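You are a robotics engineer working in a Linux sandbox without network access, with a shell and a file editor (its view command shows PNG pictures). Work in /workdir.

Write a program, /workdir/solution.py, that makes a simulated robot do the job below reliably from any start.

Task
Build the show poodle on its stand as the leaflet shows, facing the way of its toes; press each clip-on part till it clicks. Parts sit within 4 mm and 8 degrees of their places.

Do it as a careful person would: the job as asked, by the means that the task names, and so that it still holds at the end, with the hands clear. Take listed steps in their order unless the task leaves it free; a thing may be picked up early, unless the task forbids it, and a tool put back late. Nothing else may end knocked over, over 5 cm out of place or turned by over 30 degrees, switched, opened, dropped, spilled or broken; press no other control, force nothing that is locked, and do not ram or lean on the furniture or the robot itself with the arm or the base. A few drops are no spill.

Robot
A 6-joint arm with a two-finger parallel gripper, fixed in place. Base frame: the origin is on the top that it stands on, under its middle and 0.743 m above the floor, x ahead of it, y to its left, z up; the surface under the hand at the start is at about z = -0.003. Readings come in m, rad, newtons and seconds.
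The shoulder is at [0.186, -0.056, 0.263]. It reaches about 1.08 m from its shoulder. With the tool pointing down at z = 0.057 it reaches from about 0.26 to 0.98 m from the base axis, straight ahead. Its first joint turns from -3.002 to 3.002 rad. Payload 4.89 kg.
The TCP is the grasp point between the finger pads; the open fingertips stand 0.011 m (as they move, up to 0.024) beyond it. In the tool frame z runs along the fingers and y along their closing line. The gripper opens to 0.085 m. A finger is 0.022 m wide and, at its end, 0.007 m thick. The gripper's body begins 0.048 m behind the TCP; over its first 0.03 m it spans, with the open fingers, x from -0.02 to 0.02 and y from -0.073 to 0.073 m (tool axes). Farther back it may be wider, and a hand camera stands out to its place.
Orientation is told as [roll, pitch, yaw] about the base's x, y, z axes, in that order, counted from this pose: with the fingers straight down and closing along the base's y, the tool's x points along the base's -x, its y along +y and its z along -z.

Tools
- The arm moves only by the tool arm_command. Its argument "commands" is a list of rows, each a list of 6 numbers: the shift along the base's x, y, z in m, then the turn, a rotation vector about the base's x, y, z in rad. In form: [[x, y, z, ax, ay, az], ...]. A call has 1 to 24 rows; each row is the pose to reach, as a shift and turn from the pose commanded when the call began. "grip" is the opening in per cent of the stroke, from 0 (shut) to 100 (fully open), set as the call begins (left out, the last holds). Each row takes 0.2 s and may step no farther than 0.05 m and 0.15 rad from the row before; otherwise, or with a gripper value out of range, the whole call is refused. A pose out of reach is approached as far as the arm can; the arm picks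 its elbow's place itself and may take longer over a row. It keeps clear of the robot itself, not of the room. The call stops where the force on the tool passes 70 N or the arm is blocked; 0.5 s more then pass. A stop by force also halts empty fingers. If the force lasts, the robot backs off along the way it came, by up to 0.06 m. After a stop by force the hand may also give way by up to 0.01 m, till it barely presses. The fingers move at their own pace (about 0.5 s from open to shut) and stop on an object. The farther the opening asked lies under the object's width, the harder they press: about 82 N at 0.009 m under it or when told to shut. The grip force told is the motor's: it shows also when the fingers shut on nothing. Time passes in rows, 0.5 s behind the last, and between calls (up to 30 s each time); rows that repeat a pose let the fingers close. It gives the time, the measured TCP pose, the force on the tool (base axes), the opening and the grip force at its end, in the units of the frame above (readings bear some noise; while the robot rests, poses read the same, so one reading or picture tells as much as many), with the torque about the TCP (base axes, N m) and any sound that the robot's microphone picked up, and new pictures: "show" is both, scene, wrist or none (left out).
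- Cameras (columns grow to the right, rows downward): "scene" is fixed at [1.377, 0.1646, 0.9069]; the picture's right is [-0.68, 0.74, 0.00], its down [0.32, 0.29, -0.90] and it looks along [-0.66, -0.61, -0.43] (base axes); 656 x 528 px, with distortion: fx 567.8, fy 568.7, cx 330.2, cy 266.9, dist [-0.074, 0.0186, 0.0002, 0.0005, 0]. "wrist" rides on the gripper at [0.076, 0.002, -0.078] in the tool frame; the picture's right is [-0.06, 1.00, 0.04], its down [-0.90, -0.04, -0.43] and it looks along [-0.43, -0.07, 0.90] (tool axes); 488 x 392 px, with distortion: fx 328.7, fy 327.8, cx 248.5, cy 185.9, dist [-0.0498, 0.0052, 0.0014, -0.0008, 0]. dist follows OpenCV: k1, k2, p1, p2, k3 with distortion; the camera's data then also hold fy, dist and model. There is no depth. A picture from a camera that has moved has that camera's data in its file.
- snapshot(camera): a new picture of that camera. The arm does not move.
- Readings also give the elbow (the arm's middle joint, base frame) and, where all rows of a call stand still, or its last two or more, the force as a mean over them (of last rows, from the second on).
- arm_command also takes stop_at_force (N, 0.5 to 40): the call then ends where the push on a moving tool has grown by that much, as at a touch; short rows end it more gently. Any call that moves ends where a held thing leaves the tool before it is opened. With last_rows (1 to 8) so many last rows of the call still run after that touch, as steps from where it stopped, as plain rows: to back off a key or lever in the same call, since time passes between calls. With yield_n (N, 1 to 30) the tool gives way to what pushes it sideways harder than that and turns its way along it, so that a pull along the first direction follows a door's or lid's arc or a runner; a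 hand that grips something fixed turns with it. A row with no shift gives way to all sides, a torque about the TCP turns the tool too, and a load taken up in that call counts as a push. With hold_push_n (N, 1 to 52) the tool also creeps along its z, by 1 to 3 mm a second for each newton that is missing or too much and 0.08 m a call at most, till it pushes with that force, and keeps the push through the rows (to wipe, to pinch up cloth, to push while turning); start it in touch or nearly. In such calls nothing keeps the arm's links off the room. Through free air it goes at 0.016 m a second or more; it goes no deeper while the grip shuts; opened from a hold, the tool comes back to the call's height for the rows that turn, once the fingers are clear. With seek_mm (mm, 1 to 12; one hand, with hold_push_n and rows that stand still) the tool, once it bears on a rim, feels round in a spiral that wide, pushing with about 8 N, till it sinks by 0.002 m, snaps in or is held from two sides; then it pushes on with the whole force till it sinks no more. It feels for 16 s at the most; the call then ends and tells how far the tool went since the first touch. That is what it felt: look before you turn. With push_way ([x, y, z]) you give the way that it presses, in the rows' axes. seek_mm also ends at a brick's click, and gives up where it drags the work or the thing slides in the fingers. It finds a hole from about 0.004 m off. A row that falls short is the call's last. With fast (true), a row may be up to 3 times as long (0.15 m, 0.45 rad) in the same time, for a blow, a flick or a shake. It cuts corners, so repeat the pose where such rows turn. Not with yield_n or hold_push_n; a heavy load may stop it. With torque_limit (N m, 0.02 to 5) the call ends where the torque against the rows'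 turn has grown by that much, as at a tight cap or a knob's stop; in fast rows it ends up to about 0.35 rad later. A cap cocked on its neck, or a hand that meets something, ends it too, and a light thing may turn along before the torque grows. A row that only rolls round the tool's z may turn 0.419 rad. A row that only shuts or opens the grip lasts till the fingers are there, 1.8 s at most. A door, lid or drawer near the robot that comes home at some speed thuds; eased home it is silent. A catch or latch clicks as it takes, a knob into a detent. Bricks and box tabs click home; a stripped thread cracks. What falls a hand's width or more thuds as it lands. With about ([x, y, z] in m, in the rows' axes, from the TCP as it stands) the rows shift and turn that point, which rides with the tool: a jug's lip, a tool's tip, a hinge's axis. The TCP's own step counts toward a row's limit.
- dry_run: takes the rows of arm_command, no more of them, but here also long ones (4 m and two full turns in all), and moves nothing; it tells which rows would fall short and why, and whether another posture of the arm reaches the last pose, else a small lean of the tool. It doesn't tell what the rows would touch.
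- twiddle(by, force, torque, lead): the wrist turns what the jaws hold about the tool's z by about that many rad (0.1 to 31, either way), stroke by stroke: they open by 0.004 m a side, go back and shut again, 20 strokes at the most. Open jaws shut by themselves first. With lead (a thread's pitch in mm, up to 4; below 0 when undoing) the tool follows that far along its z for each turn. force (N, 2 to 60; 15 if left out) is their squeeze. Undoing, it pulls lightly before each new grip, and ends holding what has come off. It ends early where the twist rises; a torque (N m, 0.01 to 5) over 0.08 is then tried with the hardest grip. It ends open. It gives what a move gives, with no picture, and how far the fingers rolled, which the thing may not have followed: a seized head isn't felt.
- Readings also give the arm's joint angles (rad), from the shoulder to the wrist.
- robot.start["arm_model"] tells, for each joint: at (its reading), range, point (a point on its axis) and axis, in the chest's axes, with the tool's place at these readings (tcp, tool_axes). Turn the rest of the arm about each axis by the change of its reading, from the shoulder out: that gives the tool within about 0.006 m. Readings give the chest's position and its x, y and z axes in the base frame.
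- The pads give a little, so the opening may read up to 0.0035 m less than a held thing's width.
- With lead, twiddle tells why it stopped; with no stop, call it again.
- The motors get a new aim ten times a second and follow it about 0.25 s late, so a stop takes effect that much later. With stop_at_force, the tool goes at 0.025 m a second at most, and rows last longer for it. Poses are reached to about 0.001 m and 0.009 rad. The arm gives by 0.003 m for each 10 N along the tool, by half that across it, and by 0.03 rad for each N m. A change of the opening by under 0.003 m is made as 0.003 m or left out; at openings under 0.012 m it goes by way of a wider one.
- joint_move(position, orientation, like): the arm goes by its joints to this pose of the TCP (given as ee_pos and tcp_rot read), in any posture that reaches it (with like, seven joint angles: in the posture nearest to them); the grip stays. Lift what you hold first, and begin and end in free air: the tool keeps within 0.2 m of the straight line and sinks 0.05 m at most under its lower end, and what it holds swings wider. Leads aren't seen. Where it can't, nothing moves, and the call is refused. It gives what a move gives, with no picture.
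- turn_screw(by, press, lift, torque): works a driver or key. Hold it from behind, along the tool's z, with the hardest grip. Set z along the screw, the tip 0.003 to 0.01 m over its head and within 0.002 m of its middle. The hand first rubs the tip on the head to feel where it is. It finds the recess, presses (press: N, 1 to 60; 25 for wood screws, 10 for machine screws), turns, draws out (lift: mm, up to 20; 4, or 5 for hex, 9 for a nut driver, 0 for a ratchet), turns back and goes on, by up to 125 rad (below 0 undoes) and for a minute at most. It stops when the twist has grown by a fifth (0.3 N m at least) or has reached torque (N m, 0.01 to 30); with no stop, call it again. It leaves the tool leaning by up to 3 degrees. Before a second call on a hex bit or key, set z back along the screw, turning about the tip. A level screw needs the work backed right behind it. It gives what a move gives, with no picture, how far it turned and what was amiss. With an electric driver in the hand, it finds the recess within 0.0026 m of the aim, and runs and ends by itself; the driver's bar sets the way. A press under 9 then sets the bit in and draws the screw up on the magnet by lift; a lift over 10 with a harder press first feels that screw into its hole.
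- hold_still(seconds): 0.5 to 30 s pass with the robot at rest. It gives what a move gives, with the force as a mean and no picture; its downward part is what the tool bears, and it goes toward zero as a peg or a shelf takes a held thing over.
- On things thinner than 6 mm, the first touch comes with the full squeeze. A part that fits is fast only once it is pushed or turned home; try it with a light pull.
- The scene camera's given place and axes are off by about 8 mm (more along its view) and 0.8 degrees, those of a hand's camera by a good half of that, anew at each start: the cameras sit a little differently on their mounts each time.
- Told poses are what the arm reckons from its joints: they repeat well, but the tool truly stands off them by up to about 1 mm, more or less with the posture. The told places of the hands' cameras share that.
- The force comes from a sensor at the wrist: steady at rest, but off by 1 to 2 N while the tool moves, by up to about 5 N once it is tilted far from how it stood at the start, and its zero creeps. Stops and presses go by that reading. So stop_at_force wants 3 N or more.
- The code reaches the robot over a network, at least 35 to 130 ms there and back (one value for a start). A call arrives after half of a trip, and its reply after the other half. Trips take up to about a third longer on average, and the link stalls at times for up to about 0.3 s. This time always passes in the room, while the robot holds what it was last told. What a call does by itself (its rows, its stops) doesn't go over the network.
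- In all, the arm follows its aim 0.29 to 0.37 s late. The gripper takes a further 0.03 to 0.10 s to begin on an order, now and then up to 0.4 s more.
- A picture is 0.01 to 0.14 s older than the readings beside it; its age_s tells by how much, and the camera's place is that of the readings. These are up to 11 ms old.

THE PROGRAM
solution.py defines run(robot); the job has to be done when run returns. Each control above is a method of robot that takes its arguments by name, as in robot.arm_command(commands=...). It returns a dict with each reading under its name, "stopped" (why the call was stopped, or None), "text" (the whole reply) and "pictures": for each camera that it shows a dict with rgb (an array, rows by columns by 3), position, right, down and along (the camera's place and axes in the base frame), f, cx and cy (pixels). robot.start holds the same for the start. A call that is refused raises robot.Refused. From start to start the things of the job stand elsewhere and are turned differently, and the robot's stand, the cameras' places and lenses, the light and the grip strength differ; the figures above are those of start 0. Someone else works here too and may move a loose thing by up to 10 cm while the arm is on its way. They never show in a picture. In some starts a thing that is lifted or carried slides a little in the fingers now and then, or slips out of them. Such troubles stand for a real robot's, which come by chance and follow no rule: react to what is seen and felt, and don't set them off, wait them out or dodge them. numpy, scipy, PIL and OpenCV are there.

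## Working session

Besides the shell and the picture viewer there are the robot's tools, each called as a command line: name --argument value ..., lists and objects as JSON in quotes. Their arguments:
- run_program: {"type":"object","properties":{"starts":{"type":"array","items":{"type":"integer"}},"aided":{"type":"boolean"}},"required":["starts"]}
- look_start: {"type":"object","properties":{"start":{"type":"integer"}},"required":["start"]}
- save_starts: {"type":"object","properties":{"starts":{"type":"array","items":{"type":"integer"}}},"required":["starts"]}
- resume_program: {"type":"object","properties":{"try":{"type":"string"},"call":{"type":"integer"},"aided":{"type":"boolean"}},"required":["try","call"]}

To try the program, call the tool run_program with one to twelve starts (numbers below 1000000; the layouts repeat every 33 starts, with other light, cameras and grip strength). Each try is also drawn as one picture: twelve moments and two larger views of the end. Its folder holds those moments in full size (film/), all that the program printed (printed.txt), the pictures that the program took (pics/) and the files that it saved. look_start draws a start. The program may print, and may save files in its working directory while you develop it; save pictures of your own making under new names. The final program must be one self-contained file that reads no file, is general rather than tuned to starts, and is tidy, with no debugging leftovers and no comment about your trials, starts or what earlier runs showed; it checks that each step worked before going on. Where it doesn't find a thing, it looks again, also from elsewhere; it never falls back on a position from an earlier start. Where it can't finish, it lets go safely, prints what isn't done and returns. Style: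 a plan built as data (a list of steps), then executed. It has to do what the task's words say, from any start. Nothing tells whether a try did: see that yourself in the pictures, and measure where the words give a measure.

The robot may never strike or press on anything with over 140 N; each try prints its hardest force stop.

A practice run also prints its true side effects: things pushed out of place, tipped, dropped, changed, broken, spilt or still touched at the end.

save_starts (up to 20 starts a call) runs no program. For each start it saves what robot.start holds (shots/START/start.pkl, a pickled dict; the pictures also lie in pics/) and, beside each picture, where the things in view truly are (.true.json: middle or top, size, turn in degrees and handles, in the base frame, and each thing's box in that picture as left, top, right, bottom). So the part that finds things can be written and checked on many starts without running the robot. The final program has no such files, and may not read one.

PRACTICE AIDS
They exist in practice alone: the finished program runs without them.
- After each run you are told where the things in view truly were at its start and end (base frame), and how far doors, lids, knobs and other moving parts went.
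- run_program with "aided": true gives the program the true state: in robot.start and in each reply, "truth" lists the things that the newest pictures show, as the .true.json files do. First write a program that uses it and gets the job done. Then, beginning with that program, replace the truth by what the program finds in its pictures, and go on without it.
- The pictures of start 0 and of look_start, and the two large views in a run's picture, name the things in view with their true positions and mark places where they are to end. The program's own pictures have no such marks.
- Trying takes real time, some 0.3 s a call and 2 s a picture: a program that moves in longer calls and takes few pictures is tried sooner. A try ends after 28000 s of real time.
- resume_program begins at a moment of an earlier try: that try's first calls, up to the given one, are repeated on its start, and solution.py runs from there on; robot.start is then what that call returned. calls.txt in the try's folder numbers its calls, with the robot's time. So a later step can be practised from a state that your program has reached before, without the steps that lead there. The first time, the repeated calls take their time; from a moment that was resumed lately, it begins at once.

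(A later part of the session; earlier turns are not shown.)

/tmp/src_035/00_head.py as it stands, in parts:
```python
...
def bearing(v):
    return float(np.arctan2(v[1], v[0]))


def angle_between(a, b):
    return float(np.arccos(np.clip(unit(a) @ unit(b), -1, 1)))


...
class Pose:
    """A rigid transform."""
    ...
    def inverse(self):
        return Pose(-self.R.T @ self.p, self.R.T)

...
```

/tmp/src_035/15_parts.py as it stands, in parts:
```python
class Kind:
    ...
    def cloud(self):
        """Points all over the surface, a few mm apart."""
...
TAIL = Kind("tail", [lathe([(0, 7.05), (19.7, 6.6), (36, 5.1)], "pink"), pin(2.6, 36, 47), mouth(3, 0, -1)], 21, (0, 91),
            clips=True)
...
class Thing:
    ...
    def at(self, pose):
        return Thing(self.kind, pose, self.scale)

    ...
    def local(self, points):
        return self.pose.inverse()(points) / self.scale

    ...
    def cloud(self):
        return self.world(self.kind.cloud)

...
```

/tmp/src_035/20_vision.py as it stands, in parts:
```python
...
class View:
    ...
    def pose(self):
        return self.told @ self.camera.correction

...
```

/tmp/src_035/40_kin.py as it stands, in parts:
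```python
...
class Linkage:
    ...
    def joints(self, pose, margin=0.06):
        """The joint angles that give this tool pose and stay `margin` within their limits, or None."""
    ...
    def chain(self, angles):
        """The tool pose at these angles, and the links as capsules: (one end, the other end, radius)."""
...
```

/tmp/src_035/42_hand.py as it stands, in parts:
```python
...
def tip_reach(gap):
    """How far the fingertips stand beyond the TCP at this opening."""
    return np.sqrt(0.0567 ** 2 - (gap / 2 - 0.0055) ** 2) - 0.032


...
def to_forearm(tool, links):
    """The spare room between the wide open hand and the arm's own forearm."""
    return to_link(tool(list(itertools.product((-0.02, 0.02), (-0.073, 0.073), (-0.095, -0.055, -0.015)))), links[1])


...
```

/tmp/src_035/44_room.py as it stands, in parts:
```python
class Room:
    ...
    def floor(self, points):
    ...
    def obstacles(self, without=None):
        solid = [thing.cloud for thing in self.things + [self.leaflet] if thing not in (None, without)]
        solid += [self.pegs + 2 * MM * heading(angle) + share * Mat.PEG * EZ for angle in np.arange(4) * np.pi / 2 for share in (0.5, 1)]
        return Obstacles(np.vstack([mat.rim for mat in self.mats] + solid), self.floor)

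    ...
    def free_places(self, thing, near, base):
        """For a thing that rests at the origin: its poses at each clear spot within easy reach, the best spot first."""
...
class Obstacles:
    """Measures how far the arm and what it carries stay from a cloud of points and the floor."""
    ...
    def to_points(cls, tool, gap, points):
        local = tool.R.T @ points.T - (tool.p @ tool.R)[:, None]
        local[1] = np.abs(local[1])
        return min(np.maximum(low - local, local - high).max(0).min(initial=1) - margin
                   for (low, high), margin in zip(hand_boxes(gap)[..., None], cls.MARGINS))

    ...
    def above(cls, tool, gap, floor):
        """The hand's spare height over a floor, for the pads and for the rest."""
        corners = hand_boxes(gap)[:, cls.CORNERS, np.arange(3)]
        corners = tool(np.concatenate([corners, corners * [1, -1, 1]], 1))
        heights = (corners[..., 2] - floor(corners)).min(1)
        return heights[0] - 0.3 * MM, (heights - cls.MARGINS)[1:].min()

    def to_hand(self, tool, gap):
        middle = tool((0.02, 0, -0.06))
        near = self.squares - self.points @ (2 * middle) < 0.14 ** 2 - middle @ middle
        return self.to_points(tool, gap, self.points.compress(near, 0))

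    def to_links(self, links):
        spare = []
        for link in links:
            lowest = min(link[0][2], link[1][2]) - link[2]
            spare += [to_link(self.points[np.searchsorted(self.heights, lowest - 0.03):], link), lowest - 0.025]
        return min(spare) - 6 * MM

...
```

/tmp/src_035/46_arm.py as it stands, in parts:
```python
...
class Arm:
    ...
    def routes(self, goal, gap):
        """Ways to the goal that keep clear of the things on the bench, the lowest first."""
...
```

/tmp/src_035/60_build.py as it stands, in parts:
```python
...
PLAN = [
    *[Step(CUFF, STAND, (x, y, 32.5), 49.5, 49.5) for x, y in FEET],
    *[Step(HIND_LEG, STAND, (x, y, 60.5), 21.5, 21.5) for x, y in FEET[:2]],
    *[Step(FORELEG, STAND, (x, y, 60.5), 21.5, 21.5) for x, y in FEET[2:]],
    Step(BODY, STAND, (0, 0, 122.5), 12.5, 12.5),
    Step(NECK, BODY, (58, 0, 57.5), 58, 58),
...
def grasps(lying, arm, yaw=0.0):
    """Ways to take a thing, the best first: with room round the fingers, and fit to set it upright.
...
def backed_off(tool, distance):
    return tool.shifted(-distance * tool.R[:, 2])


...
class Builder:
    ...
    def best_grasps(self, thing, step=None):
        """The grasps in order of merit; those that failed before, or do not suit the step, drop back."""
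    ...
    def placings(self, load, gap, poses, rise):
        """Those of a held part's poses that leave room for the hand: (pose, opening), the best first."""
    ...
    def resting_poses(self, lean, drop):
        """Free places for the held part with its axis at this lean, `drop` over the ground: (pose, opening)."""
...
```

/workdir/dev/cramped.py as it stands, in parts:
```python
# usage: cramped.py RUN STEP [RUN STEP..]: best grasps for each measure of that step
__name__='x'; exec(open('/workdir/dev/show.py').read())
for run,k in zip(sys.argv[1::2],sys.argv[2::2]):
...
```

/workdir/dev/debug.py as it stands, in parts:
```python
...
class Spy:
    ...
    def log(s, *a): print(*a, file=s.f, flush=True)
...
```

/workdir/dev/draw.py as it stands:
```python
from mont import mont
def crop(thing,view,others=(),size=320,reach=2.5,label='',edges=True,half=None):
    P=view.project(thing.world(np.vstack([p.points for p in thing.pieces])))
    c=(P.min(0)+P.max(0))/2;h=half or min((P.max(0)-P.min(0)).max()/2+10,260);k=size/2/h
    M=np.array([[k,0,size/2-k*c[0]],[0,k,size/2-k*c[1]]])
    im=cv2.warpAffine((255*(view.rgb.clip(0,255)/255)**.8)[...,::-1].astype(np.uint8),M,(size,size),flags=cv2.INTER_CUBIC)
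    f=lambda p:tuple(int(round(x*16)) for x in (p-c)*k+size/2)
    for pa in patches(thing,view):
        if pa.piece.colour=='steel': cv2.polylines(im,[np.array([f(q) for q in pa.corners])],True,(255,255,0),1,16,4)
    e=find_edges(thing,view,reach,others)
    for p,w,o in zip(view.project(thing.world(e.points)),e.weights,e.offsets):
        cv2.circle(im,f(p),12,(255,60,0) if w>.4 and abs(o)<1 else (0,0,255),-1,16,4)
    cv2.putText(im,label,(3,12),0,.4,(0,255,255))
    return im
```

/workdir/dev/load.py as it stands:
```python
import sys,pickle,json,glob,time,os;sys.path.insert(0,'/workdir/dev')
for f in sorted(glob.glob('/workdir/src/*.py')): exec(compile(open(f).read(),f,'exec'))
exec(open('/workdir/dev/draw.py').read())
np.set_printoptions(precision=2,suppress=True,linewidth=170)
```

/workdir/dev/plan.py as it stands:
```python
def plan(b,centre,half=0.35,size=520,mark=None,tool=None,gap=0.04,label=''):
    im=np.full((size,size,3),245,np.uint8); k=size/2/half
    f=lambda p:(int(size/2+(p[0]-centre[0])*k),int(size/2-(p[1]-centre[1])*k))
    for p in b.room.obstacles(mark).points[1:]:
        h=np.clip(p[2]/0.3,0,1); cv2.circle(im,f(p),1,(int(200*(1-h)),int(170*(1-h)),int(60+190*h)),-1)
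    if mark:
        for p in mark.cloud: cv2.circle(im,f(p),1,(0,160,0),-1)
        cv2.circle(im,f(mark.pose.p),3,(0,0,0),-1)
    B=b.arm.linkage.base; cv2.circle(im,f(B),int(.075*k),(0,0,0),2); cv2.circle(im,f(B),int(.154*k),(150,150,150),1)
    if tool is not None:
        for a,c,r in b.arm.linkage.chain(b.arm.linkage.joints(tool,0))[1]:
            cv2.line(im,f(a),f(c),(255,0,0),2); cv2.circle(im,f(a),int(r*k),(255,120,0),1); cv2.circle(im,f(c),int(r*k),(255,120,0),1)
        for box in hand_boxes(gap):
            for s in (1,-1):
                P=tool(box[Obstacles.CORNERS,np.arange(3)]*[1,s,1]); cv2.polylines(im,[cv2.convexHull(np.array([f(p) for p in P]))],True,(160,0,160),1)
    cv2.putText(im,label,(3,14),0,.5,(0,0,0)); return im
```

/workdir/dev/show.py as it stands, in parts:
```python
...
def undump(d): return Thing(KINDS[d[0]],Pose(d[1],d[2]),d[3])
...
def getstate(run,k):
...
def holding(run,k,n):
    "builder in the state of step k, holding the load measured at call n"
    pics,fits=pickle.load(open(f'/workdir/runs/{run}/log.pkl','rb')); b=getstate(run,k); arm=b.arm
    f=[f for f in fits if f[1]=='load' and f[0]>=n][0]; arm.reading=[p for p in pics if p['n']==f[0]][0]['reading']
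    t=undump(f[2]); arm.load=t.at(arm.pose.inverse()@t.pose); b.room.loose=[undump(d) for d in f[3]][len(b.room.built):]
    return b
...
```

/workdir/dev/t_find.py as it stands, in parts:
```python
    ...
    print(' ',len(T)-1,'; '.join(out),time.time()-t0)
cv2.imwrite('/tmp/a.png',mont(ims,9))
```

```bash
cd /workdir && grep -n -A22 "def free_spots" /tmp/src_030/44_room.py; grep -n -A16 "def resting_poses" /tmp/src_030/60_build.py; grep -n -A50 "^class Chart" src/*.py | cut -d- -f3- | cut -c1-170
```

```text
64:    def free_spots(self, radius, near, base):
65-        """Clear, level places within easy reach for setting a part down, the best first."""
66-        chart = Chart(np.mean([mat.pose.p for mat in self.mats], 0), 0.45, 0.01)
67-        points = chart.points(self.floor(chart.points(0.0)))
68-        solid = self.obstacles().points
69-        space, elbowroom = (cKDTree(solid[solid[:, 2] > self.bench + low, :2]).query(chart.xy)[0] for low in (0, 0.07))
70-        reach = length(chart.xy - base[:2])
71-        score = (np.minimum(space, radius + 0.05) + 1.5 * (points[..., 2] - self.bench) - 0.04 * length(points - near)
72-                 - 0.3 * np.maximum(np.abs(reach - 0.58) - 0.17, 0) - 0.2 * np.maximum(0.14 - elbowroom, 0))
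73-        score[(self.outside(points) > -0.025) | (space < radius + 0.008)] = -1
74-        return [points[cell] for cell in chart.peaks(score, 0.03, -0.5, 8)]
75-
76-
77-class Obstacles:
78-    """Measures how far the arm and what it carries stay from a cloud of points and the floor."""
79-
80-    MARGINS = MM * np.array([1, 1.5, 3, 4, 5, 8, 8, 8])
81-    CORNERS = np.array(list(itertools.product((0, 1), repeat=3)))
82-
83-    def __init__(self, points, floor):
84-        self.points, self.floor = np.vstack([(0, 0, -9), points[points[:, 2].argsort()]]), floor
85-        self.tree, self.heights, self.squares = cKDTree(self.points), self.points[:, 2].copy(), length(self.points) ** 2
86-
327:    def resting_poses(self, lean, drop):
328-        """Free places for the held part with its axis at this lean, `drop` over the ground: (pose, opening)."""
329-        arm, load = self.arm, self.arm.load
330-        aslant = abs(float(load.axis[1]))
331-        for level in [np.cross(load.axis, EY)] * (aslant < 0.97) + [EZ - load.axis[2] * load.axis] * (aslant > 0.2):
332-            up = np.cos(lean) * load.axis - np.sin(lean) * unit(level) * np.copysign(1, level[2])
333-            rest = load.at(Pose(R=swing(up, EZ) @ load.pose.R))
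334-            rest.nudge(-np.r_[rest.centre[:2], rest.cloud[:, 2].min() - drop])
335-            spots = self.room.free_spots(length(rest.cloud[:, :2]).max(), arm.pose.p, arm.linkage.base)
336-            rounds = ([Pose(spot, turn(yaw * EZ)) @ rest.pose for yaw in np.arange(16) * np.pi / 8] for spot in spots)
337-            best = (self.placings(load, arm.gap, poses, 0.025)[:8 if lean or load.kind.jaws else 3] for poses in rounds)
338-            yield from itertools.islice(itertools.chain.from_iterable(best), 10)
339-
340-    def resting_places(self):
341-        """Where to put the held part down: as upright as the grasp allows, and where it can be taken well again."""
342-        load = self.arm.load
343-        leans = (0, 15, 28, 40, 52, 65, 75, 85, 100, 120, 150, 180) if load.kind.rights_itself else load.kind.leans
src/30_mats.py:3:class Chart:
    """A square, level grid of cells round a centre."""

    def __init__(self, centre, radius, cell):
        self.cell = cell
        line = np.arange(-radius, radius, cell)
        self.xy = np.dstack(np.meshgrid(line + centre[0], line + centre[1]))

    def points(self, height):
        return np.dstack([self.xy, np.broadcast_to(height, self.xy.shape[:2])])

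    def disc(self, radius):
        size = 2 * int(round(radius / self.cell)) + 1
        return cv2.getStructuringElement(cv2.MORPH_ELLIPSE, (size, size))

    def shadow(self, thing):
        """The cells round the origin that a thing covers."""
        cells = np.round(thing.cloud[:, :2] / self.cell).astype(int)
        half = np.abs(cells).max()
        mask = np.zeros((2 * half + 1,) * 2, np.uint8)
        mask[cells[:, 1] + half, cells[:, 0] + half] = 1
        return mask

    def mean(self, values, kernel):
        return cv2.filter2D(values.astype(np.float32), -1, kernel / kernel.sum(), borderType=cv2.BORDER_CONSTANT)

    def peaks(self, score, apart, floor, count):
        """The highest local maxima, as (row, column)."""
        top = ndimage.maximum_filter(score, 2 * int(apart / self.cell) + 1)
        cells = np.argwhere((score == top) & (score > floor))
        return sorted(map(tuple, cells), key=lambda cell: -score[cell])[:count]


def spot_mats(views):
    """The rough middles of the two green mats, or None."""
    chart = Chart((0, 0), 1.3, 0.01)
    points = chart.points(0.0)
    score = np.zeros(points.shape[:2], np.float32)
    inner, ring = chart.disc(0.12), chart.disc(0.24) - np.pad(chart.disc(0.19), 5)
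    for view in views:
        pixels = view.project(points)
        seen = view.holds(pixels)
        colour = np.log(sample(cv2.GaussianBlur(view.rgb, (0, 0), 1), pixels) + 8)
        light = colour.mean(2)
        near = seen & (length(chart.xy) < 0.9)
        if near.sum() < 500:
            continue
        colour -= np.median(colour[near & (light >= np.percentile(light[near], 85))], axis=0)
        red, green, blue = np.moveaxis(colour, 2, 0)
        felt = seen & (green - red > 0.11) & (green - blue > -0.04) & (green < -0.15) & (blue > red)
        bench = seen & (colour.mean(2) > -0.4) & ~felt
```

```bash
cd /workdir && cat > /tmp/a1.py <<'E'
__name__='x'; exec(open('/workdir/dev/show.py').read()); exec(open('/workdir/dev/plan.py').read())
ims=[]
for run,K,n in (('035_start995',16,877),('035_start1019',5,316)):
    b=holding(run,K,n); load=b.arm.load
    im=plan(b,b.room.built[0].centre,0.55,700,label=run)
    k=700/2/.55; c=b.room.built[0].centre; f=lambda p:(int(350+(p[0]-c[0])*k),int(350-(p[1]-c[1])*k))
    rest=load.at(Pose()); 
    for i,P in enumerate(b.room.free_places(rest,b.arm.pose.p,b.arm.linkage.base)):
        cv2.putText(im,str(i),f(P[0].p),0,.4,(0,120,0)); print(i,P[0].p,len(b.placings(load,b.arm.gap,P,0.025)))
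    for lean in load.kind.leans:
        for p,o in b.resting_poses(np.radians(lean),0):
            g=grasps(load.at(p),b.arm)[:1]
            print(lean,(p.p*1e3).round(),round(np.degrees(bearing(p.R[:,2]))),[(x.stages,round(x.merit,1)) for x in g])
    ims.append(im)
cv2.imwrite('/tmp/a.png',np.hstack(ims))
E
python3 /tmp/a1.py
```

```text
0 [ 0.46 -0.1   0.  ] 0
1 [ 0.43 -0.19  0.  ] 0
2 [ 0.54 -0.58  0.  ] 0
3 [ 0.59 -0.46 -0.01] 0
4 [ 0.47 -0.66  0.  ] 0
5 [ 0.42 -0.48 -0.01] 0
6 [ 0.51 -0.19  0.  ] 0
7 [ 0.34 -0.2   0.  ] 0
91 [477. -91.   8.] 179 [(1, np.float64(-4.6))]
91 [475. -82.   8.] -159 [(1, np.float64(-3.0))]
91 [470. -74.   8.] -136 [(1, np.float64(-3.1))]
91 [ 475. -100.    8.] 156 [(1, np.float64(-3.1))]
91 [ 470. -108.    8.] 134 [(1, np.float64(-3.1))]
91 [463. -68.   8.] -114 [(1, np.float64(-3.1))]
91 [ 462. -113.    8.] 111 [(1, np.float64(-3.2))]
91 [453. -66.   8.] -91 [(1, np.float64(-3.2))]
91 [ 575. -559.    8.] -136 [(1, np.float64(-3.1))]
91 [ 580. -567.    8.] -159 [(1, np.float64(-3.1))]
0 [0.57 0.54 0.  ] 0
1 [ 0.3   0.42 -0.01] 0
2 [ 0.3   0.48 -0.01] 0
3 [0.17 0.56 0.  ] 0
4 [ 0.29  0.65 -0.01] 0
5 [0.06 0.6  0.  ] 0
6 [0.71 0.54 0.  ] 0
7 [0.09 0.55 0.  ] 0
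82 [581. 584.  10.] -103 [(1, np.float64(-1.7))]
82 [595. 578.  10.] -125 [(1, np.float64(-1.7))]
82 [567. 584.  10.] -80 [(1, np.float64(-1.7))]
82 [605. 568.  10.] -148 [(1, np.float64(-1.1))]
82 [554. 579.  10.] -58 [(1, np.float64(-1.8))]
82 [610. 554.  10.] -170 [(1, np.float64(-0.7))]
82 [543. 569.  10.] -35 [(1, np.float64(-0.7))]
82 [537. 556.  10.] -13 [(1, np.float64(-0.5))]
82 [269. 679.   2.] -58 [(1, np.float64(-0.9))]
82 [282. 684.   2.] -80 [(1, np.float64(-0.5))]
```

View /tmp/a.png

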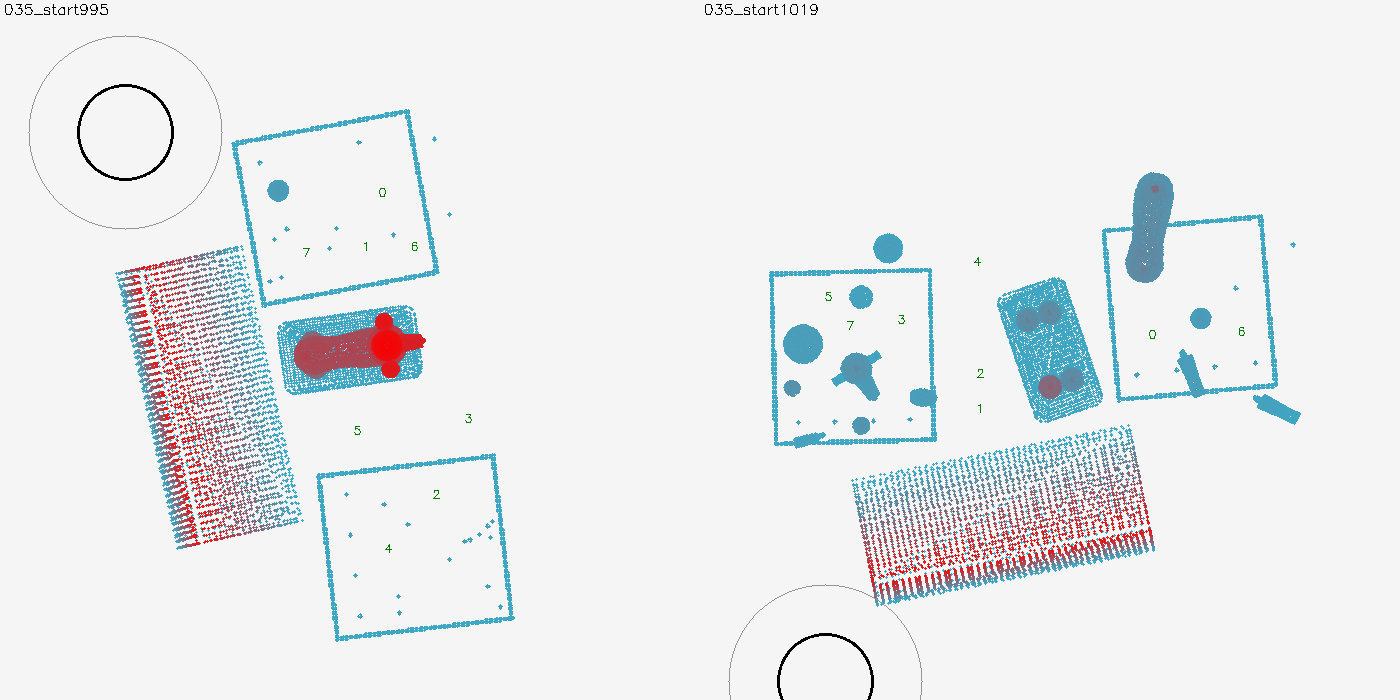

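```bash
cd /workdir && cat > /tmp/a2.py <<'E'
__name__='x'; exec(open('/workdir/dev/show.py').read()); exec(open('/workdir/dev/plan.py').read())
for run,K,n in (('035_start995',16,900),('035_start1019',5,350)):
    pics,fits=pickle.load(open(f'/workdir/runs/{run}/log.pkl','rb'))
    b=holding(run,K,n); arm=b.arm; arm.load=None
    t=undump([f for f in fits if f[1]=='measure' and f[0]>=n][0][2]); b.room.loose.append(t)
    print(run,t.centre,t.axis, b.room.floor(t.centre), t.cloud[:,2].min())
    G=grasps(t,arm); seen=set(); ob=b.room.obstacles(t)
    for g in G:
        sl=round(np.degrees(angle_between(g.tool.R[:,2],-t.axis))/4)
        if sl in seen: continue
        seen.add(sl); links=arm.linkage.chain(arm.linkage.joints(g.tool,0))[1]
        print(' slant',sl*4,'st',g.stages,'m %.1f'%g.merit,'above',np.round(np.array(ob.above(g.tool,g.opening,ob.floor))*1e3,1),'hand %.1f links %.1f fore %.1f self %.1f'%(ob.to_hand(g.tool,g.opening)*1e3,ob.to_links(links)*1e3,to_forearm(g.tool,links)*1e3,ob.to_points(g.tool,g.opening,t.cloud)*1e3))
E
python3 /tmp/a2.py; for r in 029 031 035; do echo $r; for k in "hind leg" foreleg tail; do echo " $k"; cat runs/${r}_start*/trace.txt | awk -v k="$k" '/^STEP/{f=index($0,k)>0} f&&/^ grasp/{print $5,$6,$7}' | sort | uniq -c | sort -rn | head -8 | tr '\n' ';'; echo; done; done
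```

```text
035_start995 [ 0.45 -0.09  0.01] [-1.   -0.02 -0.03] 0.0005249370081591691 0.0011163245006162578
 slant 68 st 1 m -2.9 above [ 1.9 13.4] hand 16.9 links 26.1 fore 184.8 self 6.8
 slant 92 st 2 m -7.0 above [ 2.  14.8] hand 22.4 links 79.7 fore 147.0 self 6.4
 slant 104 st 2 m -7.3 above [ 2.  14.5] hand 20.8 links 78.6 fore 132.8 self 6.4
 slant 80 st 2 m -7.3 above [ 2.  14.5] hand 27.3 links 66.6 fore 163.6 self 6.9
 slant 72 st 2 m -7.6 above [ 1.9 13.9] hand 24.5 links 38.0 fore 176.3 self 6.8
 slant 112 st 2 m -8.1 above [ 1.9 13.9] hand 20.8 links 65.2 fore 124.5 self 6.4
035_start1019 [0.57 0.55 0.02] [-0.11 -0.98  0.15] 0.001336281412881465 0.0015561272342514473
 slant 80 st 1 m -1.7 above [ 9.3 22.1] hand 13.9 links 39.9 fore 159.4 self 6.5
 slant 68 st 1 m -9.1 above [0.7 9.9] hand 1.3 links 1.5 fore 198.7 self 2.0
029
 hind leg
     19 tilt0 slant0 0;      3 tilt53 slant28 0;      2 tilt31 slant51 1;      2 tilt31 slant50 1;      2 tilt30 slant101 2;      2 tilt25 slant56 1;      2 tilt12 slant93 2;      2 tilt12 slant69 1;
 foreleg
     21 tilt0 slant0 0;      6 tilt31 slant56 1;      5 tilt17 slant75 1;      5 tilt12 slant75 1;      4 tilt3 slant90 2;      3 tilt25 slant62 1;      3 tilt0 slant1 0;      2 tilt20 slant67 1;
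 tail
     10 tilt0 slant0 0;      8 tilt25 slant67 1;      7 tilt25 slant66 1;      2 tilt1 slant0 0;      1 tilt25 slant90 2;      1 tilt23 slant112 2;      1 tilt20 slant90 2;      1 tilt2 slant90 2;
031
 hind leg
     21 tilt0 slant0 0;      3 tilt38 slant44 1;      3 tilt25 slant57 1;      2 tilt53 slant29 0;      2 tilt38 slant43 1;      2 tilt31 slant51 1;      2 tilt31 slant50 1;      1 tilt53 slant28 0;
 foreleg
     21 tilt0 slant0 0;      4 tilt31 slant56 1;      3 tilt20 slant67 1;      3 tilt17 slant75 1;      2 tilt38 slant49 1;      2 tilt25 slant62 1;      2 tilt12 slant99 2;      2 tilt0 slant1 0;
 tail
      8 tilt25 slant67 1;      8 tilt0 slant0 0;      3 tilt25 slant66 1;      3 tilt1 slant0 0;      2 tilt0 slant92 2;      1 tilt25 slant68 1;      1 tilt23 slant112 2;      1 tilt17 slant103 2;
035
 hind leg
     16 tilt0 slant0 0;     14 tilt0 slant82 1;      7 tilt30 slant81 2;      3 tilt1 slant0 0;      2 tilt53 slant27 0;      2 tilt38 slant43 1;      2 tilt31 slant51 1;      1 tilt54 slant28 0;
 foreleg
     17 tilt0 slant0 0;      4 tilt12 slant75 1;      3 tilt17 slant75 1;      2 tilt31 slant57 1;      2 tilt25 slant62 1;      1 tilt61 slant26 0;      1 tilt31 slant61 1;      1 tilt27 slant66 1;
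 tail
     14 tilt0 slant92 2;      6 tilt0 slant93 2;      6 tilt0 slant0 0;      5 tilt25 slant67 1;      3 tilt25 slant66 1;      3 tilt1 slant0 0;      1 tilt27 slant108 2;      1 tilt20 slant72 1;
```

```bash
cd /workdir && cat src/40_kin.py; cat > /tmp/a3.py <<'E'
__name__='x'; exec(open('/workdir/dev/show.py').read()); exec(open('/workdir/dev/plan.py').read())
for run,K,n in (('035_start995',16,868),('035_start995',16,891),('035_start995',16,914),('035_start995',16,938),('035_start995',16,963)):
    pics,fits=pickle.load(open(f'/workdir/runs/{run}/log.pkl','rb'))
    b=holding(run,K,n); arm=b.arm; arm.load=None; arm.reading=[p for p in pics if p['n']==n][0]['reading']
    t=undump([f for f in fits if f[1]=='measure' and f[0]>=n][0][2]); b.room.loose.append(t)
    print(run,t.centre*1e3,t.axis, b.room.floor(t.centre), t.cloud[:,2].min())
    for g in itertools.islice(b.best_grasps(t,PLAN[16]),3):
        rise = max(-g.tool.inverse()(t.cloud)[:, 2].min() + tip_reach(g.opening), 0)
        ready = backed_off(g.tool, min(rise, 0.045) + 0.012)
        print(' m %.1f'%g.merit,g.stages,len(list(itertools.islice(arm.routes(ready,g.opening),2))), t.local(g.tool((0,0,tip_reach(g.width))))*1e3, np.array(Obstacles.above(t.pose.inverse()@g.tool,g.width+.01,lambda p:0))*1e3)
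E
python3 /tmp/a3.py
```

```text
# ----------------------------------------------------------------------------------- the arm

class Linkage:
    """The arm's geometry, in the posture with the elbow up and the wrist outward."""

    UPPER, FORE, SIDE, WRIST, TOOL = 0.425, 0.392, 0.134, 0.100, 0.242
    GIRTH = 0.153  # the wrist stays this far from the shoulder and its column

    def __init__(self, start):
        model = start["arm_model"]
        self.base = np.add(start["chest position"], model["point"][0])
        self.limits = np.delete(np.array(model["range"], float), 2, 0)
        self.limits[2, 0] = 0.19
        self.limits[4] = 0.24, np.pi - 0.24

    def joints(self, pose, margin=0.06):
        """The joint angles that give this tool pose and stay `margin` within their limits, or None."""
        x, _, z = pose.R.T
        centre = pose.p - self.TOOL * z - self.base
        if length(centre[:2]) < self.SIDE + 0.02:
            return None
        pan = bearing(centre) - np.arcsin(self.SIDE / length(centre[:2]))
        out, side = heading(pan), heading(pan + np.pi / 2)
        pitch = np.arctan2(z @ out, z[2]) % (2 * np.pi) - np.pi / 2
        link = np.sin(pitch) * out + np.cos(pitch) * EZ
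        far, high = (centre - self.WRIST * link) @ out, centre[2] - self.WRIST * link[2]
        cosine = (far ** 2 + high ** 2 - self.UPPER ** 2 - self.FORE ** 2) / (2 * self.UPPER * self.FORE)
        if abs(cosine) >= 1 or np.hypot(far, max(high, 0)) < self.GIRTH + 0.3 * margin:
            return None
        elbow = np.arccos(cosine)
        lift = np.arctan2(far, high) - np.arctan2(self.FORE * np.sin(elbow), self.UPPER + self.FORE * cosine)
        angles = np.array([pan, lift, elbow, lift + elbow + np.pi / 2 - pitch, np.arccos(np.clip(z @ side, -1, 1)),
                           np.arctan2(pose.R[:, 1] @ link, -x @ link)])
        return angles if np.minimum(angles - self.limits[:, 0], self.limits[:, 1] - angles).min() > margin else None

    def chain(self, angles):
        """The tool pose at these angles, and the links as capsules: (one end, the other end, radius)."""
        pan, lift, elbow, bend, cant, roll = angles
        out, side = heading(pan), heading(pan + np.pi / 2)
        pitch = lift + elbow + np.pi / 2 - bend
        upper, fore, link, drop = (np.sin(a) * out + np.cos(a) * EZ for a in (lift, lift + elbow, pitch, pitch + np.pi / 2))
        knee = self.base + self.UPPER * upper
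        wrist = knee + self.FORE * fore
        corner, hinge = wrist + self.SIDE * side, knee + 0.138 * side
        centre = corner + self.WRIST * link
        z = np.sin(cant) * drop + np.cos(cant) * side
        x = -np.cos(roll) * link - np.sin(roll) * np.cross(z, link)
        links = [(self.base + 0.138 * side, hinge, 0.055), (knee, wrist, 0.055),
                 (hinge - 0.025 * side, hinge + 0.025 * side, 0.077), (wrist, wrist, 0.068),
                 (wrist, corner, 0.048), (corner, centre, 0.048), (centre, centre + 0.11 * z, 0.048)]
        return Pose(centre + self.TOOL * z, np.c_[x, np.cross(z, x), z]), links

    def sweep(self, first, last):
        """Tool poses from one set of joint angles to another."""
        count = int(np.ceil(max(np.abs((last - first) * [22, 20, 14, 8, 8, 7.5]).max(), 1)))
        return [self.chain(first + (last - first) * (k + 1) / count)[0] for k in range(count)]


def rows_through(start, poses, step, spin=0.14):
    """Poses from `start` through `poses`, at most `step` and `spin` apart."""
    path = []
    for pose in poses:
        count = int(np.ceil(max(length(pose.p - start.p) / step, length(rotvec_of(pose.R @ start.R.T)) / spin, 1)))
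        path += [start.towards(pose, (k + 1) / count) for k in range(count)]
        start = pose
    return path


def as_commands(start, poses):
    """Rows for these poses; their turns count on past half a circle."""
    rows, before = [], np.zeros(3)
    for pose in poses:
        short = rotvec_of(pose.R @ start.R.T)
        before = min(short, short - 2 * np.pi * unit(short), key=lambda rotvec: length(rotvec - before))
        rows.append(np.r_[pose.p - start.p, before].tolist())
    return rows


035_start995 [384.46 -77.28   7.73] [-0.99 -0.09 -0.04] 0.0005249370081591691 0.0011649132118928523
 m -7.1 2 2 [-0.09 -5.61 21.21] [ 10.09 -51.18]
 m -7.3 2 2 [-0.09 -5.61 21.21] [ 10.09 -92.04]
 m -7.3 2 2 [-0.05 -3.38 21.13] [ 10.   -51.27]
035_start995 [452.22 -96.03   7.33] [-1.   -0.01 -0.03] 0.0005249370081591691 0.0007331667577279866
 m -3.2 1 2 [ 0.01 -0.71 20.69] [11.12  7.92]
 m -3.2 1 2 [ 0.01 -0.71 20.69] [11.13  7.92]
 m -7.3 2 2 [ 0.08 -5.2  21.15] [ 10.15 -48.62]
035_start995 [453.13 -91.6    7.7 ] [-1.   -0.02 -0.03] 0.0005249370081591691 0.0011163245006162578
 m -3.0 1 2 [-0.02 -1.09 20.53] [10.94  7.31]
 m -3.0 1 2 [-0.02 -1.09 20.53] [10.94  7.31]
 m -7.3 2 2 [-0.08 -5.57 21.18] [ 10.13 -49.69]
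035_start995 [452.05 -95.69   7.49] [-1.   -0.03 -0.05] 0.0005249370081591691 0.0009206279154125212
 m -3.4 1 2 [-0.05 -0.92 20.62] [10.97  5.76]
 m -3.4 1 2 [-0.05 -0.92 20.62] [10.97  5.76]
 m -7.1 2 2 [-0.29 -5.39 21.25] [ 10.01 -93.35]
035_start995 [452.63 -93.65   7.57] [-1.   -0.07 -0.03] 0.0005249370081591691 0.0009133535266028165
 m -3.0 1 2 [-0.08 -0.95 20.59] [11.01  7.54]
 m -3.0 1 2 [-0.08 -0.95 20.59] [11.01  7.54]
 m -7.2 2 2 [-0.46 -5.42 21.17] [ 10.14 -49.29]
```

```bash
cd /workdir && sed -n 885,900p runs/035_start995/calls.txt | cut -c1-220; grep -n "bench" src/50_survey.py src/32_find.py | cut -c1-170; python3 -c "
import pickle
for k in (15,16,'end'): s=pickle.load(open(f'/workdir/runs/035_start995/state{k}.pkl','rb')); print(s['bench'],s['scale'],len(s['pegs']))"
```

```text
885 1429.7 s dry_run
886 1431.3 s arm_command
887 1433.1 s arm_command
888 1433.2 s snapshot
889 1433.5 s dry_run
890 1437.9 s arm_command
891 1438.0 s snapshot
892 1439.3 s dry_run
893 1441.2 s arm_command
894 1445.5 s arm_command
895 1445.7 s snapshot
896 1448.1 s arm_command
897 1449.7 s arm_command
898 1451.3 s arm_command
899 1452.7 s arm_command
900 1453.0 s snapshot
src/50_survey.py:6:    HEIGHT = 0.36  # the TCP stays above this till the things on the bench are known
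src/50_survey.py:22:        """Finds the mats; gives their middles and pictures of the bench from high up."""
src/50_survey.py:54:        room.leaflet = find_leaflet(views, room.bench)
src/50_survey.py:57:        room.bench, room.scale = stand.pose.p[2], stand.scale
src/50_survey.py:58:        room.leaflet = find_leaflet(views, room.bench)
src/50_survey.py:61:        room.mats = [Mat(views, middle, room.bench) for middle in middles]
src/50_survey.py:65:        room.bench, room.scale = stand.pose.p[2], stand.scale
src/50_survey.py:66:        room.mats = [Mat(views, middle, room.bench) for middle in middles]
src/50_survey.py:71:        for _, stand in candidates(STAND, 1.0, views, Chart(middle, 0.3, 2 * MM), self.room.bench)[:4]:
src/50_survey.py:108:            place = np.r_[place[:2], room.bench]
src/50_survey.py:123:        """Looks all over the bench for a part of this kind."""
src/50_survey.py:213:        guesses = [model] + [model.at(Pose(np.r_[stand.pose.p[:2], room.bench], turn(EZ * bearing(stand.pose.R[:, 0]))))
src/50_survey.py:214:                             for _, stand in candidates(STAND, room.scale, views, Chart(model.pose.p, 0.3, 2 * MM), room.bench)]
src/32_find.py:20:    """Takes the bench round the mats as the camera's white."""
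src/32_find.py:35:    def __init__(self, views, middle, bench):
src/32_find.py:37:        cold = ranked(seen_values(views, chart.points(bench + self.RIM), lambda view: -view.warmth), 0.5)
src/32_find.py:48:        self.pose = Pose([*centre, bench], turn(EZ * np.radians(angle)))
src/32_find.py:74:def find_leaflet(views, bench):
src/32_find.py:89:    points = np.array([point for point in points if 0.015 < point[2] - bench < 0.4])
src/32_find.py:94:        close = points[(np.abs((points - a) @ normal) < 4 * MM) & (points[:, 2] > bench + 0.04)]
src/32_find.py:106:    foot = middle + along * spread.mean() - up * (middle[2] - bench) / up[2]
-0.007775062991840831 1.0336788048987473 29
-0.007775062991840831 1.0336788048987473 29
-0.007775062991840831 1.0336788048987473 29
```

```bash
cd /workdir && cat src/50_survey.py
```

```text
# ------------------------------------------------------------------------------------ looking

class Lookout:
    """Keeps the room's account of things true, by looking with the hand camera."""

    HEIGHT = 0.36  # the TCP stays above this till the things on the bench are known

    def __init__(self, arm, room):
        self.arm, self.room = arm, room

    def from_above(self, target, offset):
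        """A picture of the target from high up, as near to this offset from it as the arm gets."""
        for share in np.linspace(0, 0.8, 9):
            place = target + offset - self.arm.linkage.base * [1, 1, 0]
            sight = (share * (place - 0.55 * unit(place)) - offset) * [1, 1, 0] - (self.HEIGHT + 0.08) * EZ
            tool = self.arm.eye_pose(target, length(sight), bearing(sight), angle_between(sight, -EZ))
            if self.arm.travel(tool.shifted(EZ * max(self.HEIGHT - tool.p[2], 0)), STROKE):
                return [self.arm.picture()]
        return []

    def overview(self):
        """Finds the mats; gives their middles and pictures of the bench from high up."""
        arm, scene = self.arm, Camera()
        views = [View(arm.robot.start["pictures"]["scene"], scene)]
        arm.rise(self.HEIGHT + 0.04)
        ahead = bearing(arm.pose.p)
        for swivel in (0, 0.6, -0.6, 1.2, -1.2, 0):
            middles = spot_mats(views)
            if middles:
                views = self.tour(middles)
                middles = spot_mats(views)
                if middles:
                    return middles, views
            else:
                views += self.from_above(0.7 * heading(ahead + swivel), -0.3 * heading(ahead + swivel))
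                views.append(View(arm.robot.snapshot(camera="scene")["pictures"]["scene"], scene))
        raise Trouble("the mats with the parts were not found")

    def tour(self, middles):
        near, far = middles
        middle, along = (near + far) / 2, unit(far - near)
        front = np.cross(EZ, along) * np.sign(np.cross(EZ, along) @ middle)
        leaflet = middle - 0.22 * front
        stations = [(near, -0.2, 0.05), (near, -0.02, 0.22), (near, 0, -0.08), (near, 0.2, 0.03),
                    (leaflet - 0.06 * along, -0.06, 0.28), (leaflet, 0, 0.34), (leaflet + 0.06 * along, 0.06, 0.28),
                    (far, -0.2, 0.22), (far, -0.22, -0.02), (far, 0.03, -0.05), (far, 0.14, -0.28)]
        return [view for target, a, b in stations for view in self.from_above(target, a * along + b * front)]

    def survey(self, wanted):
        """Finds leaflet, stand, mats and the wanted parts, and calibrates the hand camera on them."""
        room = self.room
        middles, views = self.overview()
        balance_white(views, middles)
        room.leaflet = find_leaflet(views, room.bench)
        close = self.find_stand(views, (middles[0] + middles[1]) / 2)
        stand = room.built[0]
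        room.bench, room.scale = stand.pose.p[2], stand.scale
        room.leaflet = find_leaflet(views, room.bench)
        for view in views + close:
            view.add_screen(room.leaflet)
        room.mats = [Mat(views, middle, room.bench) for middle in middles]
        self.find_parts(wanted, views + close, [Chart(mat.pose.p, 0.33, 2 * MM) for mat in room.mats])
        sure = [thing for thing in room.loose if likeness(thing, best_views(views, thing.centre), room.things) > 0.85]
        adjust([stand] + sure, views + close, ties(0.01, (1e-3, 1e-3, 0.1)), room.loose, (2.5, 2), calibrate=True)
        room.bench, room.scale = stand.pose.p[2], stand.scale
        room.mats = [Mat(views, middle, room.bench) for middle in middles]
        self.note_pegs(views + close, stand.centre, np.inf)

    def find_stand(self, views, middle):
        """Measures the stand from near by, and which way its toes point; gives the new pictures."""
        for _, stand in candidates(STAND, 1.0, views, Chart(middle, 0.3, 2 * MM), self.room.bench)[:4]:
            stand.pose = Pose(stand.pose.p, turn(EZ * bearing(stand.pose.R[:, 0])))
            self.room.built = [stand]
            close = self.arm.look(stand.centre, 0.29, 5, (0.15, 0.45, 0.7), subject=stand)
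            adjust([stand], close, LEVEL, reaches=(16, 12, 8, 5, 3), calibrate=True)
            stand = max(stand, stand.at(stand.pose @ Pose(R=turn(np.pi * EZ))), key=lambda guess: agreement(guess, close))
            adjust([stand], close + views, LEVEL, reaches=(4, 2.5, 2), calibrate=True)
            if agreement(stand, close) > 0.7:
                self.room.built = [stand]
                return close
            self.arm.camera.correction = Pose()
        raise Trouble("the stand was not found")

    def find_parts(self, wanted, views, charts):
        """Adds to the loose parts those of the wanted kinds that the views show on the charts."""
        room, wanted = self.room, list(wanted)
        guesses = [guess for chart in charts for kind in dict.fromkeys(wanted)
                   for guess in candidates(kind, room.scale, views, chart, room.floor(chart.points(0.0)), room.things,
                                           4 + 2 * wanted.count(kind))]
        for score, thing in best_first(guesses):
            if score > 0.7 and thing.kind in wanted and not any(clash(thing, other) for other in room.things):
                wanted.remove(thing.kind)
                room.loose.append(thing)

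    def note_pegs(self, views, near, radius):
        """Renews what is known of the mats' pegs round a place; an upright part may hide one."""
        room = self.room
        hidden = [thing.pose.p for thing in room.loose if thing.axis[2] > 0.98 and radius == np.inf]
        feet = np.vstack([mat.pegs(views, room.things) for mat in room.mats] + hidden)
        shown = seen_values(views, room.pegs + Mat.PEG / 2 * EZ, lambda view: view.uncovered(room.things, 8))
        kept = (length(room.pegs - near) > radius) | (np.nansum(shown, 0) < 2)
        room.pegs = np.vstack([room.pegs[kept], feet[length(feet - near) <= radius]])

    def search(self, kind, places):
        """Looks at one place after another till a further part of this kind turns up; gives what it found."""
        room, before = self.room, len(self.room.loose)
        for place in places:
            place = np.r_[place[:2], room.bench]
            views = self.arm.look(place, 0.33, 3, (0.2, 0.45, 0.7))
            if len(views) > 1:
                self.find_parts([kind], views, [Chart(place, 0.28, 2 * MM)])
            if len(room.loose) > before:
                break
        return room.loose[before:]

    def find_missing(self):
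        """Looks round where parts have gone missing."""
        while self.room.missing:
            thing = self.room.missing.pop()
            self.search(thing.kind, [thing.centre])

    def find_any(self, kind):
        """Looks all over the bench for a part of this kind."""
        first, second = (mat.pose.p for mat in self.room.mats)
        aside = 0.35 * np.cross(EZ, second - first)
        places = [first + share * (second - first) + side * aside for side in (0, 1, -1) for share in (0, 0.5, 1, -0.4, 1.4)]
        return self.search(kind, sorted(places, key=lambda place: length(place - self.arm.pose.p)))

    def identify(self, thing, views):
        """The ways in which a loose part may lie near its known place, as (likeness, thing), the best first."""
        room, kind, others = self.room, thing.kind, self.room.besides(thing)
        chart = Chart(thing.centre, kind.radius + 0.04, 1.5 * MM)
        kept = Thing(kind, thing.pose, room.scale)
        adjust([kept], views, ties(4 * MM, 0.1), others, (8, 5, 3, 2))
        guesses = [(likeness(kept, views, others), kept)]
        guesses += candidates(kind, room.scale, views, chart, room.floor(chart.points(0.0)), others, 2)
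        guesses = best_first((score + 0.02 * (guess.axis[2] > 0.9), guess) for score, guess in guesses
                             if not any(clash(guess, other) for other in others))
        if guesses and kind.bead:
            score, best = guesses[0]
            unseen = [(score, turned_to(best, EZ))] if kind is POMPOM else guesses
            return best_first(by_its_bore(best, views, others)) or unseen
        return guesses

    def measure(self, thing):
        """Measures a loose part from near by; gives the pictures, or None if it is no longer there."""
        room, kind, views = self.room, thing.kind, []
        for count in (2, 2 if kind.bead else 1):
            slants = (0.85, 1.05) if kind.bead and views else (0.35, 0.6, 0.85)
            views += self.arm.look(thing.centre, 0.14 + kind.radius, count, slants, views, thing)
            guesses = self.identify(thing, views) if len(views) > 1 else []
            score, best = guesses[0] if guesses else (0, None)
            rivals = [other + 0.06 for other, guess in guesses if guess.axis @ best.axis < 0.8 and not kind.reversible]
            if score > max([0.8] + rivals) and kind is not POMPOM:
                break
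        if score < 0.6:
            room.lose(thing)
            return None
        thing.pose, thing.scale = best.pose, room.scale
        if kind.reversible and thing.axis[2] < 0:
            thing.nudge(np.zeros(3), np.pi * thing.pose.R[:, 0])
        self.note_pegs(views, thing.centre, kind.radius + 0.025)
        return views

    def measure_load(self, view):
        """Finds how the held part sits in the fingers; gives how far it has slid, or infinity if it can't be made out."""
        arm, tool, before = self.arm, self.arm.pose, self.arm.held
        thing, score = None, 0.25
        swivel, roll = 0.1 if before.kind in (TOPKNOT, POMPOM) else 1.0, 0.05 if before.kind is BODY else 0.01
        stiffness = ties(np.array([3, 0.3, 3]) * MM, swivel * np.array([roll, 0.04, 0.01]), tool.R)
        lever = before.world(before.kind.grip * EZ) - before.centre
        stiffness[:3, 3:] = np.cross(lever, stiffness[:3, :3])
        slips = itertools.product((0, 5, 10, 15, -6), (0, 0.2, -0.2, 0.45, -0.45))
        for slide, pivot in sorted(slips, key=lambda slip: abs(slip[0]) + 30 * abs(slip[1])):
            guess = arm.held
            guess.nudge(slide * MM * unit(tool.R[:, 1] * tool.R[2, 1] - EZ), swivel * pivot * tool.R[:, 1])
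            adjust([guess], [view], stiffness, reaches=(12, 10, 8, 5, 3, 2))
            if agreement(guess, [view]) > score + 0.1:
                thing, score = guess, agreement(guess, [view])
            if score > 0.7:
                break
        if thing is None:
            return np.inf
        # One picture hardly tells the range, so a change of it counts only along with a shift that shows.
        shift, sight = thing.centre - before.centre, unit(thing.centre - view.pose.p)
        limit = 1.5 * length(np.cross(shift, sight))
        thing.nudge(sight * (np.clip(shift @ sight, -limit, limit) - shift @ sight))
        arm.load = thing.at(tool.inverse() @ thing.pose)
        return max(length(thing.centre - before.centre), length(thing.pose.p - before.pose.p))

    def measure_model(self, views, others=()):
        """Follows small shifts of the stand, and turns of the head; False if the stand is not where it was."""
        room = self.room
        model = Group(room.built)
        adjust([model], views, ties((3 * MM, 3 * MM, 0.01 * MM), (1e-5, 1e-5, 0.05)), others, (8, 5, 3, 2))
        if agreement(model, views, others) < 0.5:
            return False
        model.take_along()
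        if room.head:
            head, rest = Group(room.head), [*others, *(thing for thing in room.built if thing not in room.head)]
            guesses = [head.at(head.pose @ Pose(R=turn(yaw * EZ))) for yaw in (0, 0.12, -0.12, 0.3, -0.3)]
            for guess in guesses:
                adjust([guess], views, ties((2 * MM, 2 * MM, 0.01 * MM), (1e-5, 1e-5, 0.1)), rest, (8, 5, 3, 2))
            head.pose = max(guesses, key=lambda guess: agreement(guess, views, rest)).pose
            if agreement(head, views, rest) > 0.55:
                head.take_along()
        return True

    def find_model(self):
        """Finds the stand again where it may have been moved."""
        room, model = self.room, Group(self.room.built)
        views = self.arm.look(model.centre, 0.36, 4, (0.3, 0.6, 0.85))
        guesses = [model] + [model.at(Pose(np.r_[stand.pose.p[:2], room.bench], turn(EZ * bearing(stand.pose.R[:, 0]))))
                             for _, stand in candidates(STAND, room.scale, views, Chart(model.pose.p, 0.3, 2 * MM), room.bench)]
        for guess in guesses:
            adjust([guess], views, ties((0.01, 0.01, 0.01 * MM), (1e-5, 1e-5, 0.3)), reaches=(12, 8, 5, 3, 2))
        best = max(guesses, key=lambda guess: agreement(guess, views))
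        if agreement(best, views) < 0.55:
            raise Lost("the stand was not found again")
        model.pose = best.pose
        model.take_along()

    def measure_seated(self, thing, step):
        """Measures a part that should be on the step's pin; False if it is not there."""
        views, guesses, others = [], [(0, thing)], self.room.besides(thing)
        for count in (2, 2):
            views += self.arm.look(thing.centre, 0.14 + thing.kind.radius, count, (0.6, 0.85, 1.1), views, thing)
            self.measure_model(views, [thing])
            for lift in np.arange(0, step.entry + 4, 4):
                guess = thing.at(self.room.seat(step).shifted(lift * MM * EZ))
                adjust([guess], views, ties(4 * MM, (0.01, 0.01, 0.1)), others, (6, 4, 2.5, 2))
                guesses = best_first(guesses + [(likeness(guess, views, others), guess)])
                if guesses[0][0] > 0.7:
                    thing.pose = guess.pose
                    return True
        score, guess = guesses[0]
        thing.pose = guess.pose
        return score > 0.5
```

```bash
cd /workdir && cat > /tmp/a4.py <<'E'
__name__='x'; exec(open('/workdir/dev/show.py').read())
b=getstate('035_start995','end'); a=getstate('035_start995',16)
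print(np.abs(b.room.pegs-a.room.pegs).max(), [t.kind.name for t in b.room.loose])
t=[t for t in b.room.loose if t.kind is TAIL][0]; print(t.centre, b.room.floor(t.centre))
print(b.arm.linkage.base, b.arm.linkage.limits, b.arm.joints)
for g in itertools.islice(b.best_grasps(t,PLAN[16]),3): print(g.merit,g.stages,b.arm.linkage.joints(g.tool))
E
python3 /tmp/a4.py; cat dev/load.py | head -20; diff -r src /tmp/src_035
```

```text
0.0 ['pompom', 'tail']
[ 0.46 -0.1   0.02] 0.0005249370081591691
[ 0.06 -0.    0.26] [[-2.97  2.97]
 [-1.66  1.95]
 [ 0.19  2.86]
 [-1.15  4.76]
 [ 0.24  2.9 ]
 [-3.05  3.05]] [-0.05  0.37  1.3   0.66  2.32 -0.4 ]
7.673024732301997 0 [-0.58  0.41  2.43  2.84  1.57 -2.15]
7.673024732301997 0 [-0.58  0.41  2.43  2.84  1.57  0.99]
7.673024117610254 0 [-0.58  0.41  2.43  2.84  1.57  0.21]
import sys,pickle,json,glob,time,os;sys.path.insert(0,'/workdir/dev')
for f in sorted(glob.glob('/workdir/src/*.py')): exec(compile(open(f).read(),f,'exec'))
exec(open('/workdir/dev/draw.py').read())
np.set_printoptions(precision=2,suppress=True,linewidth=170)
```

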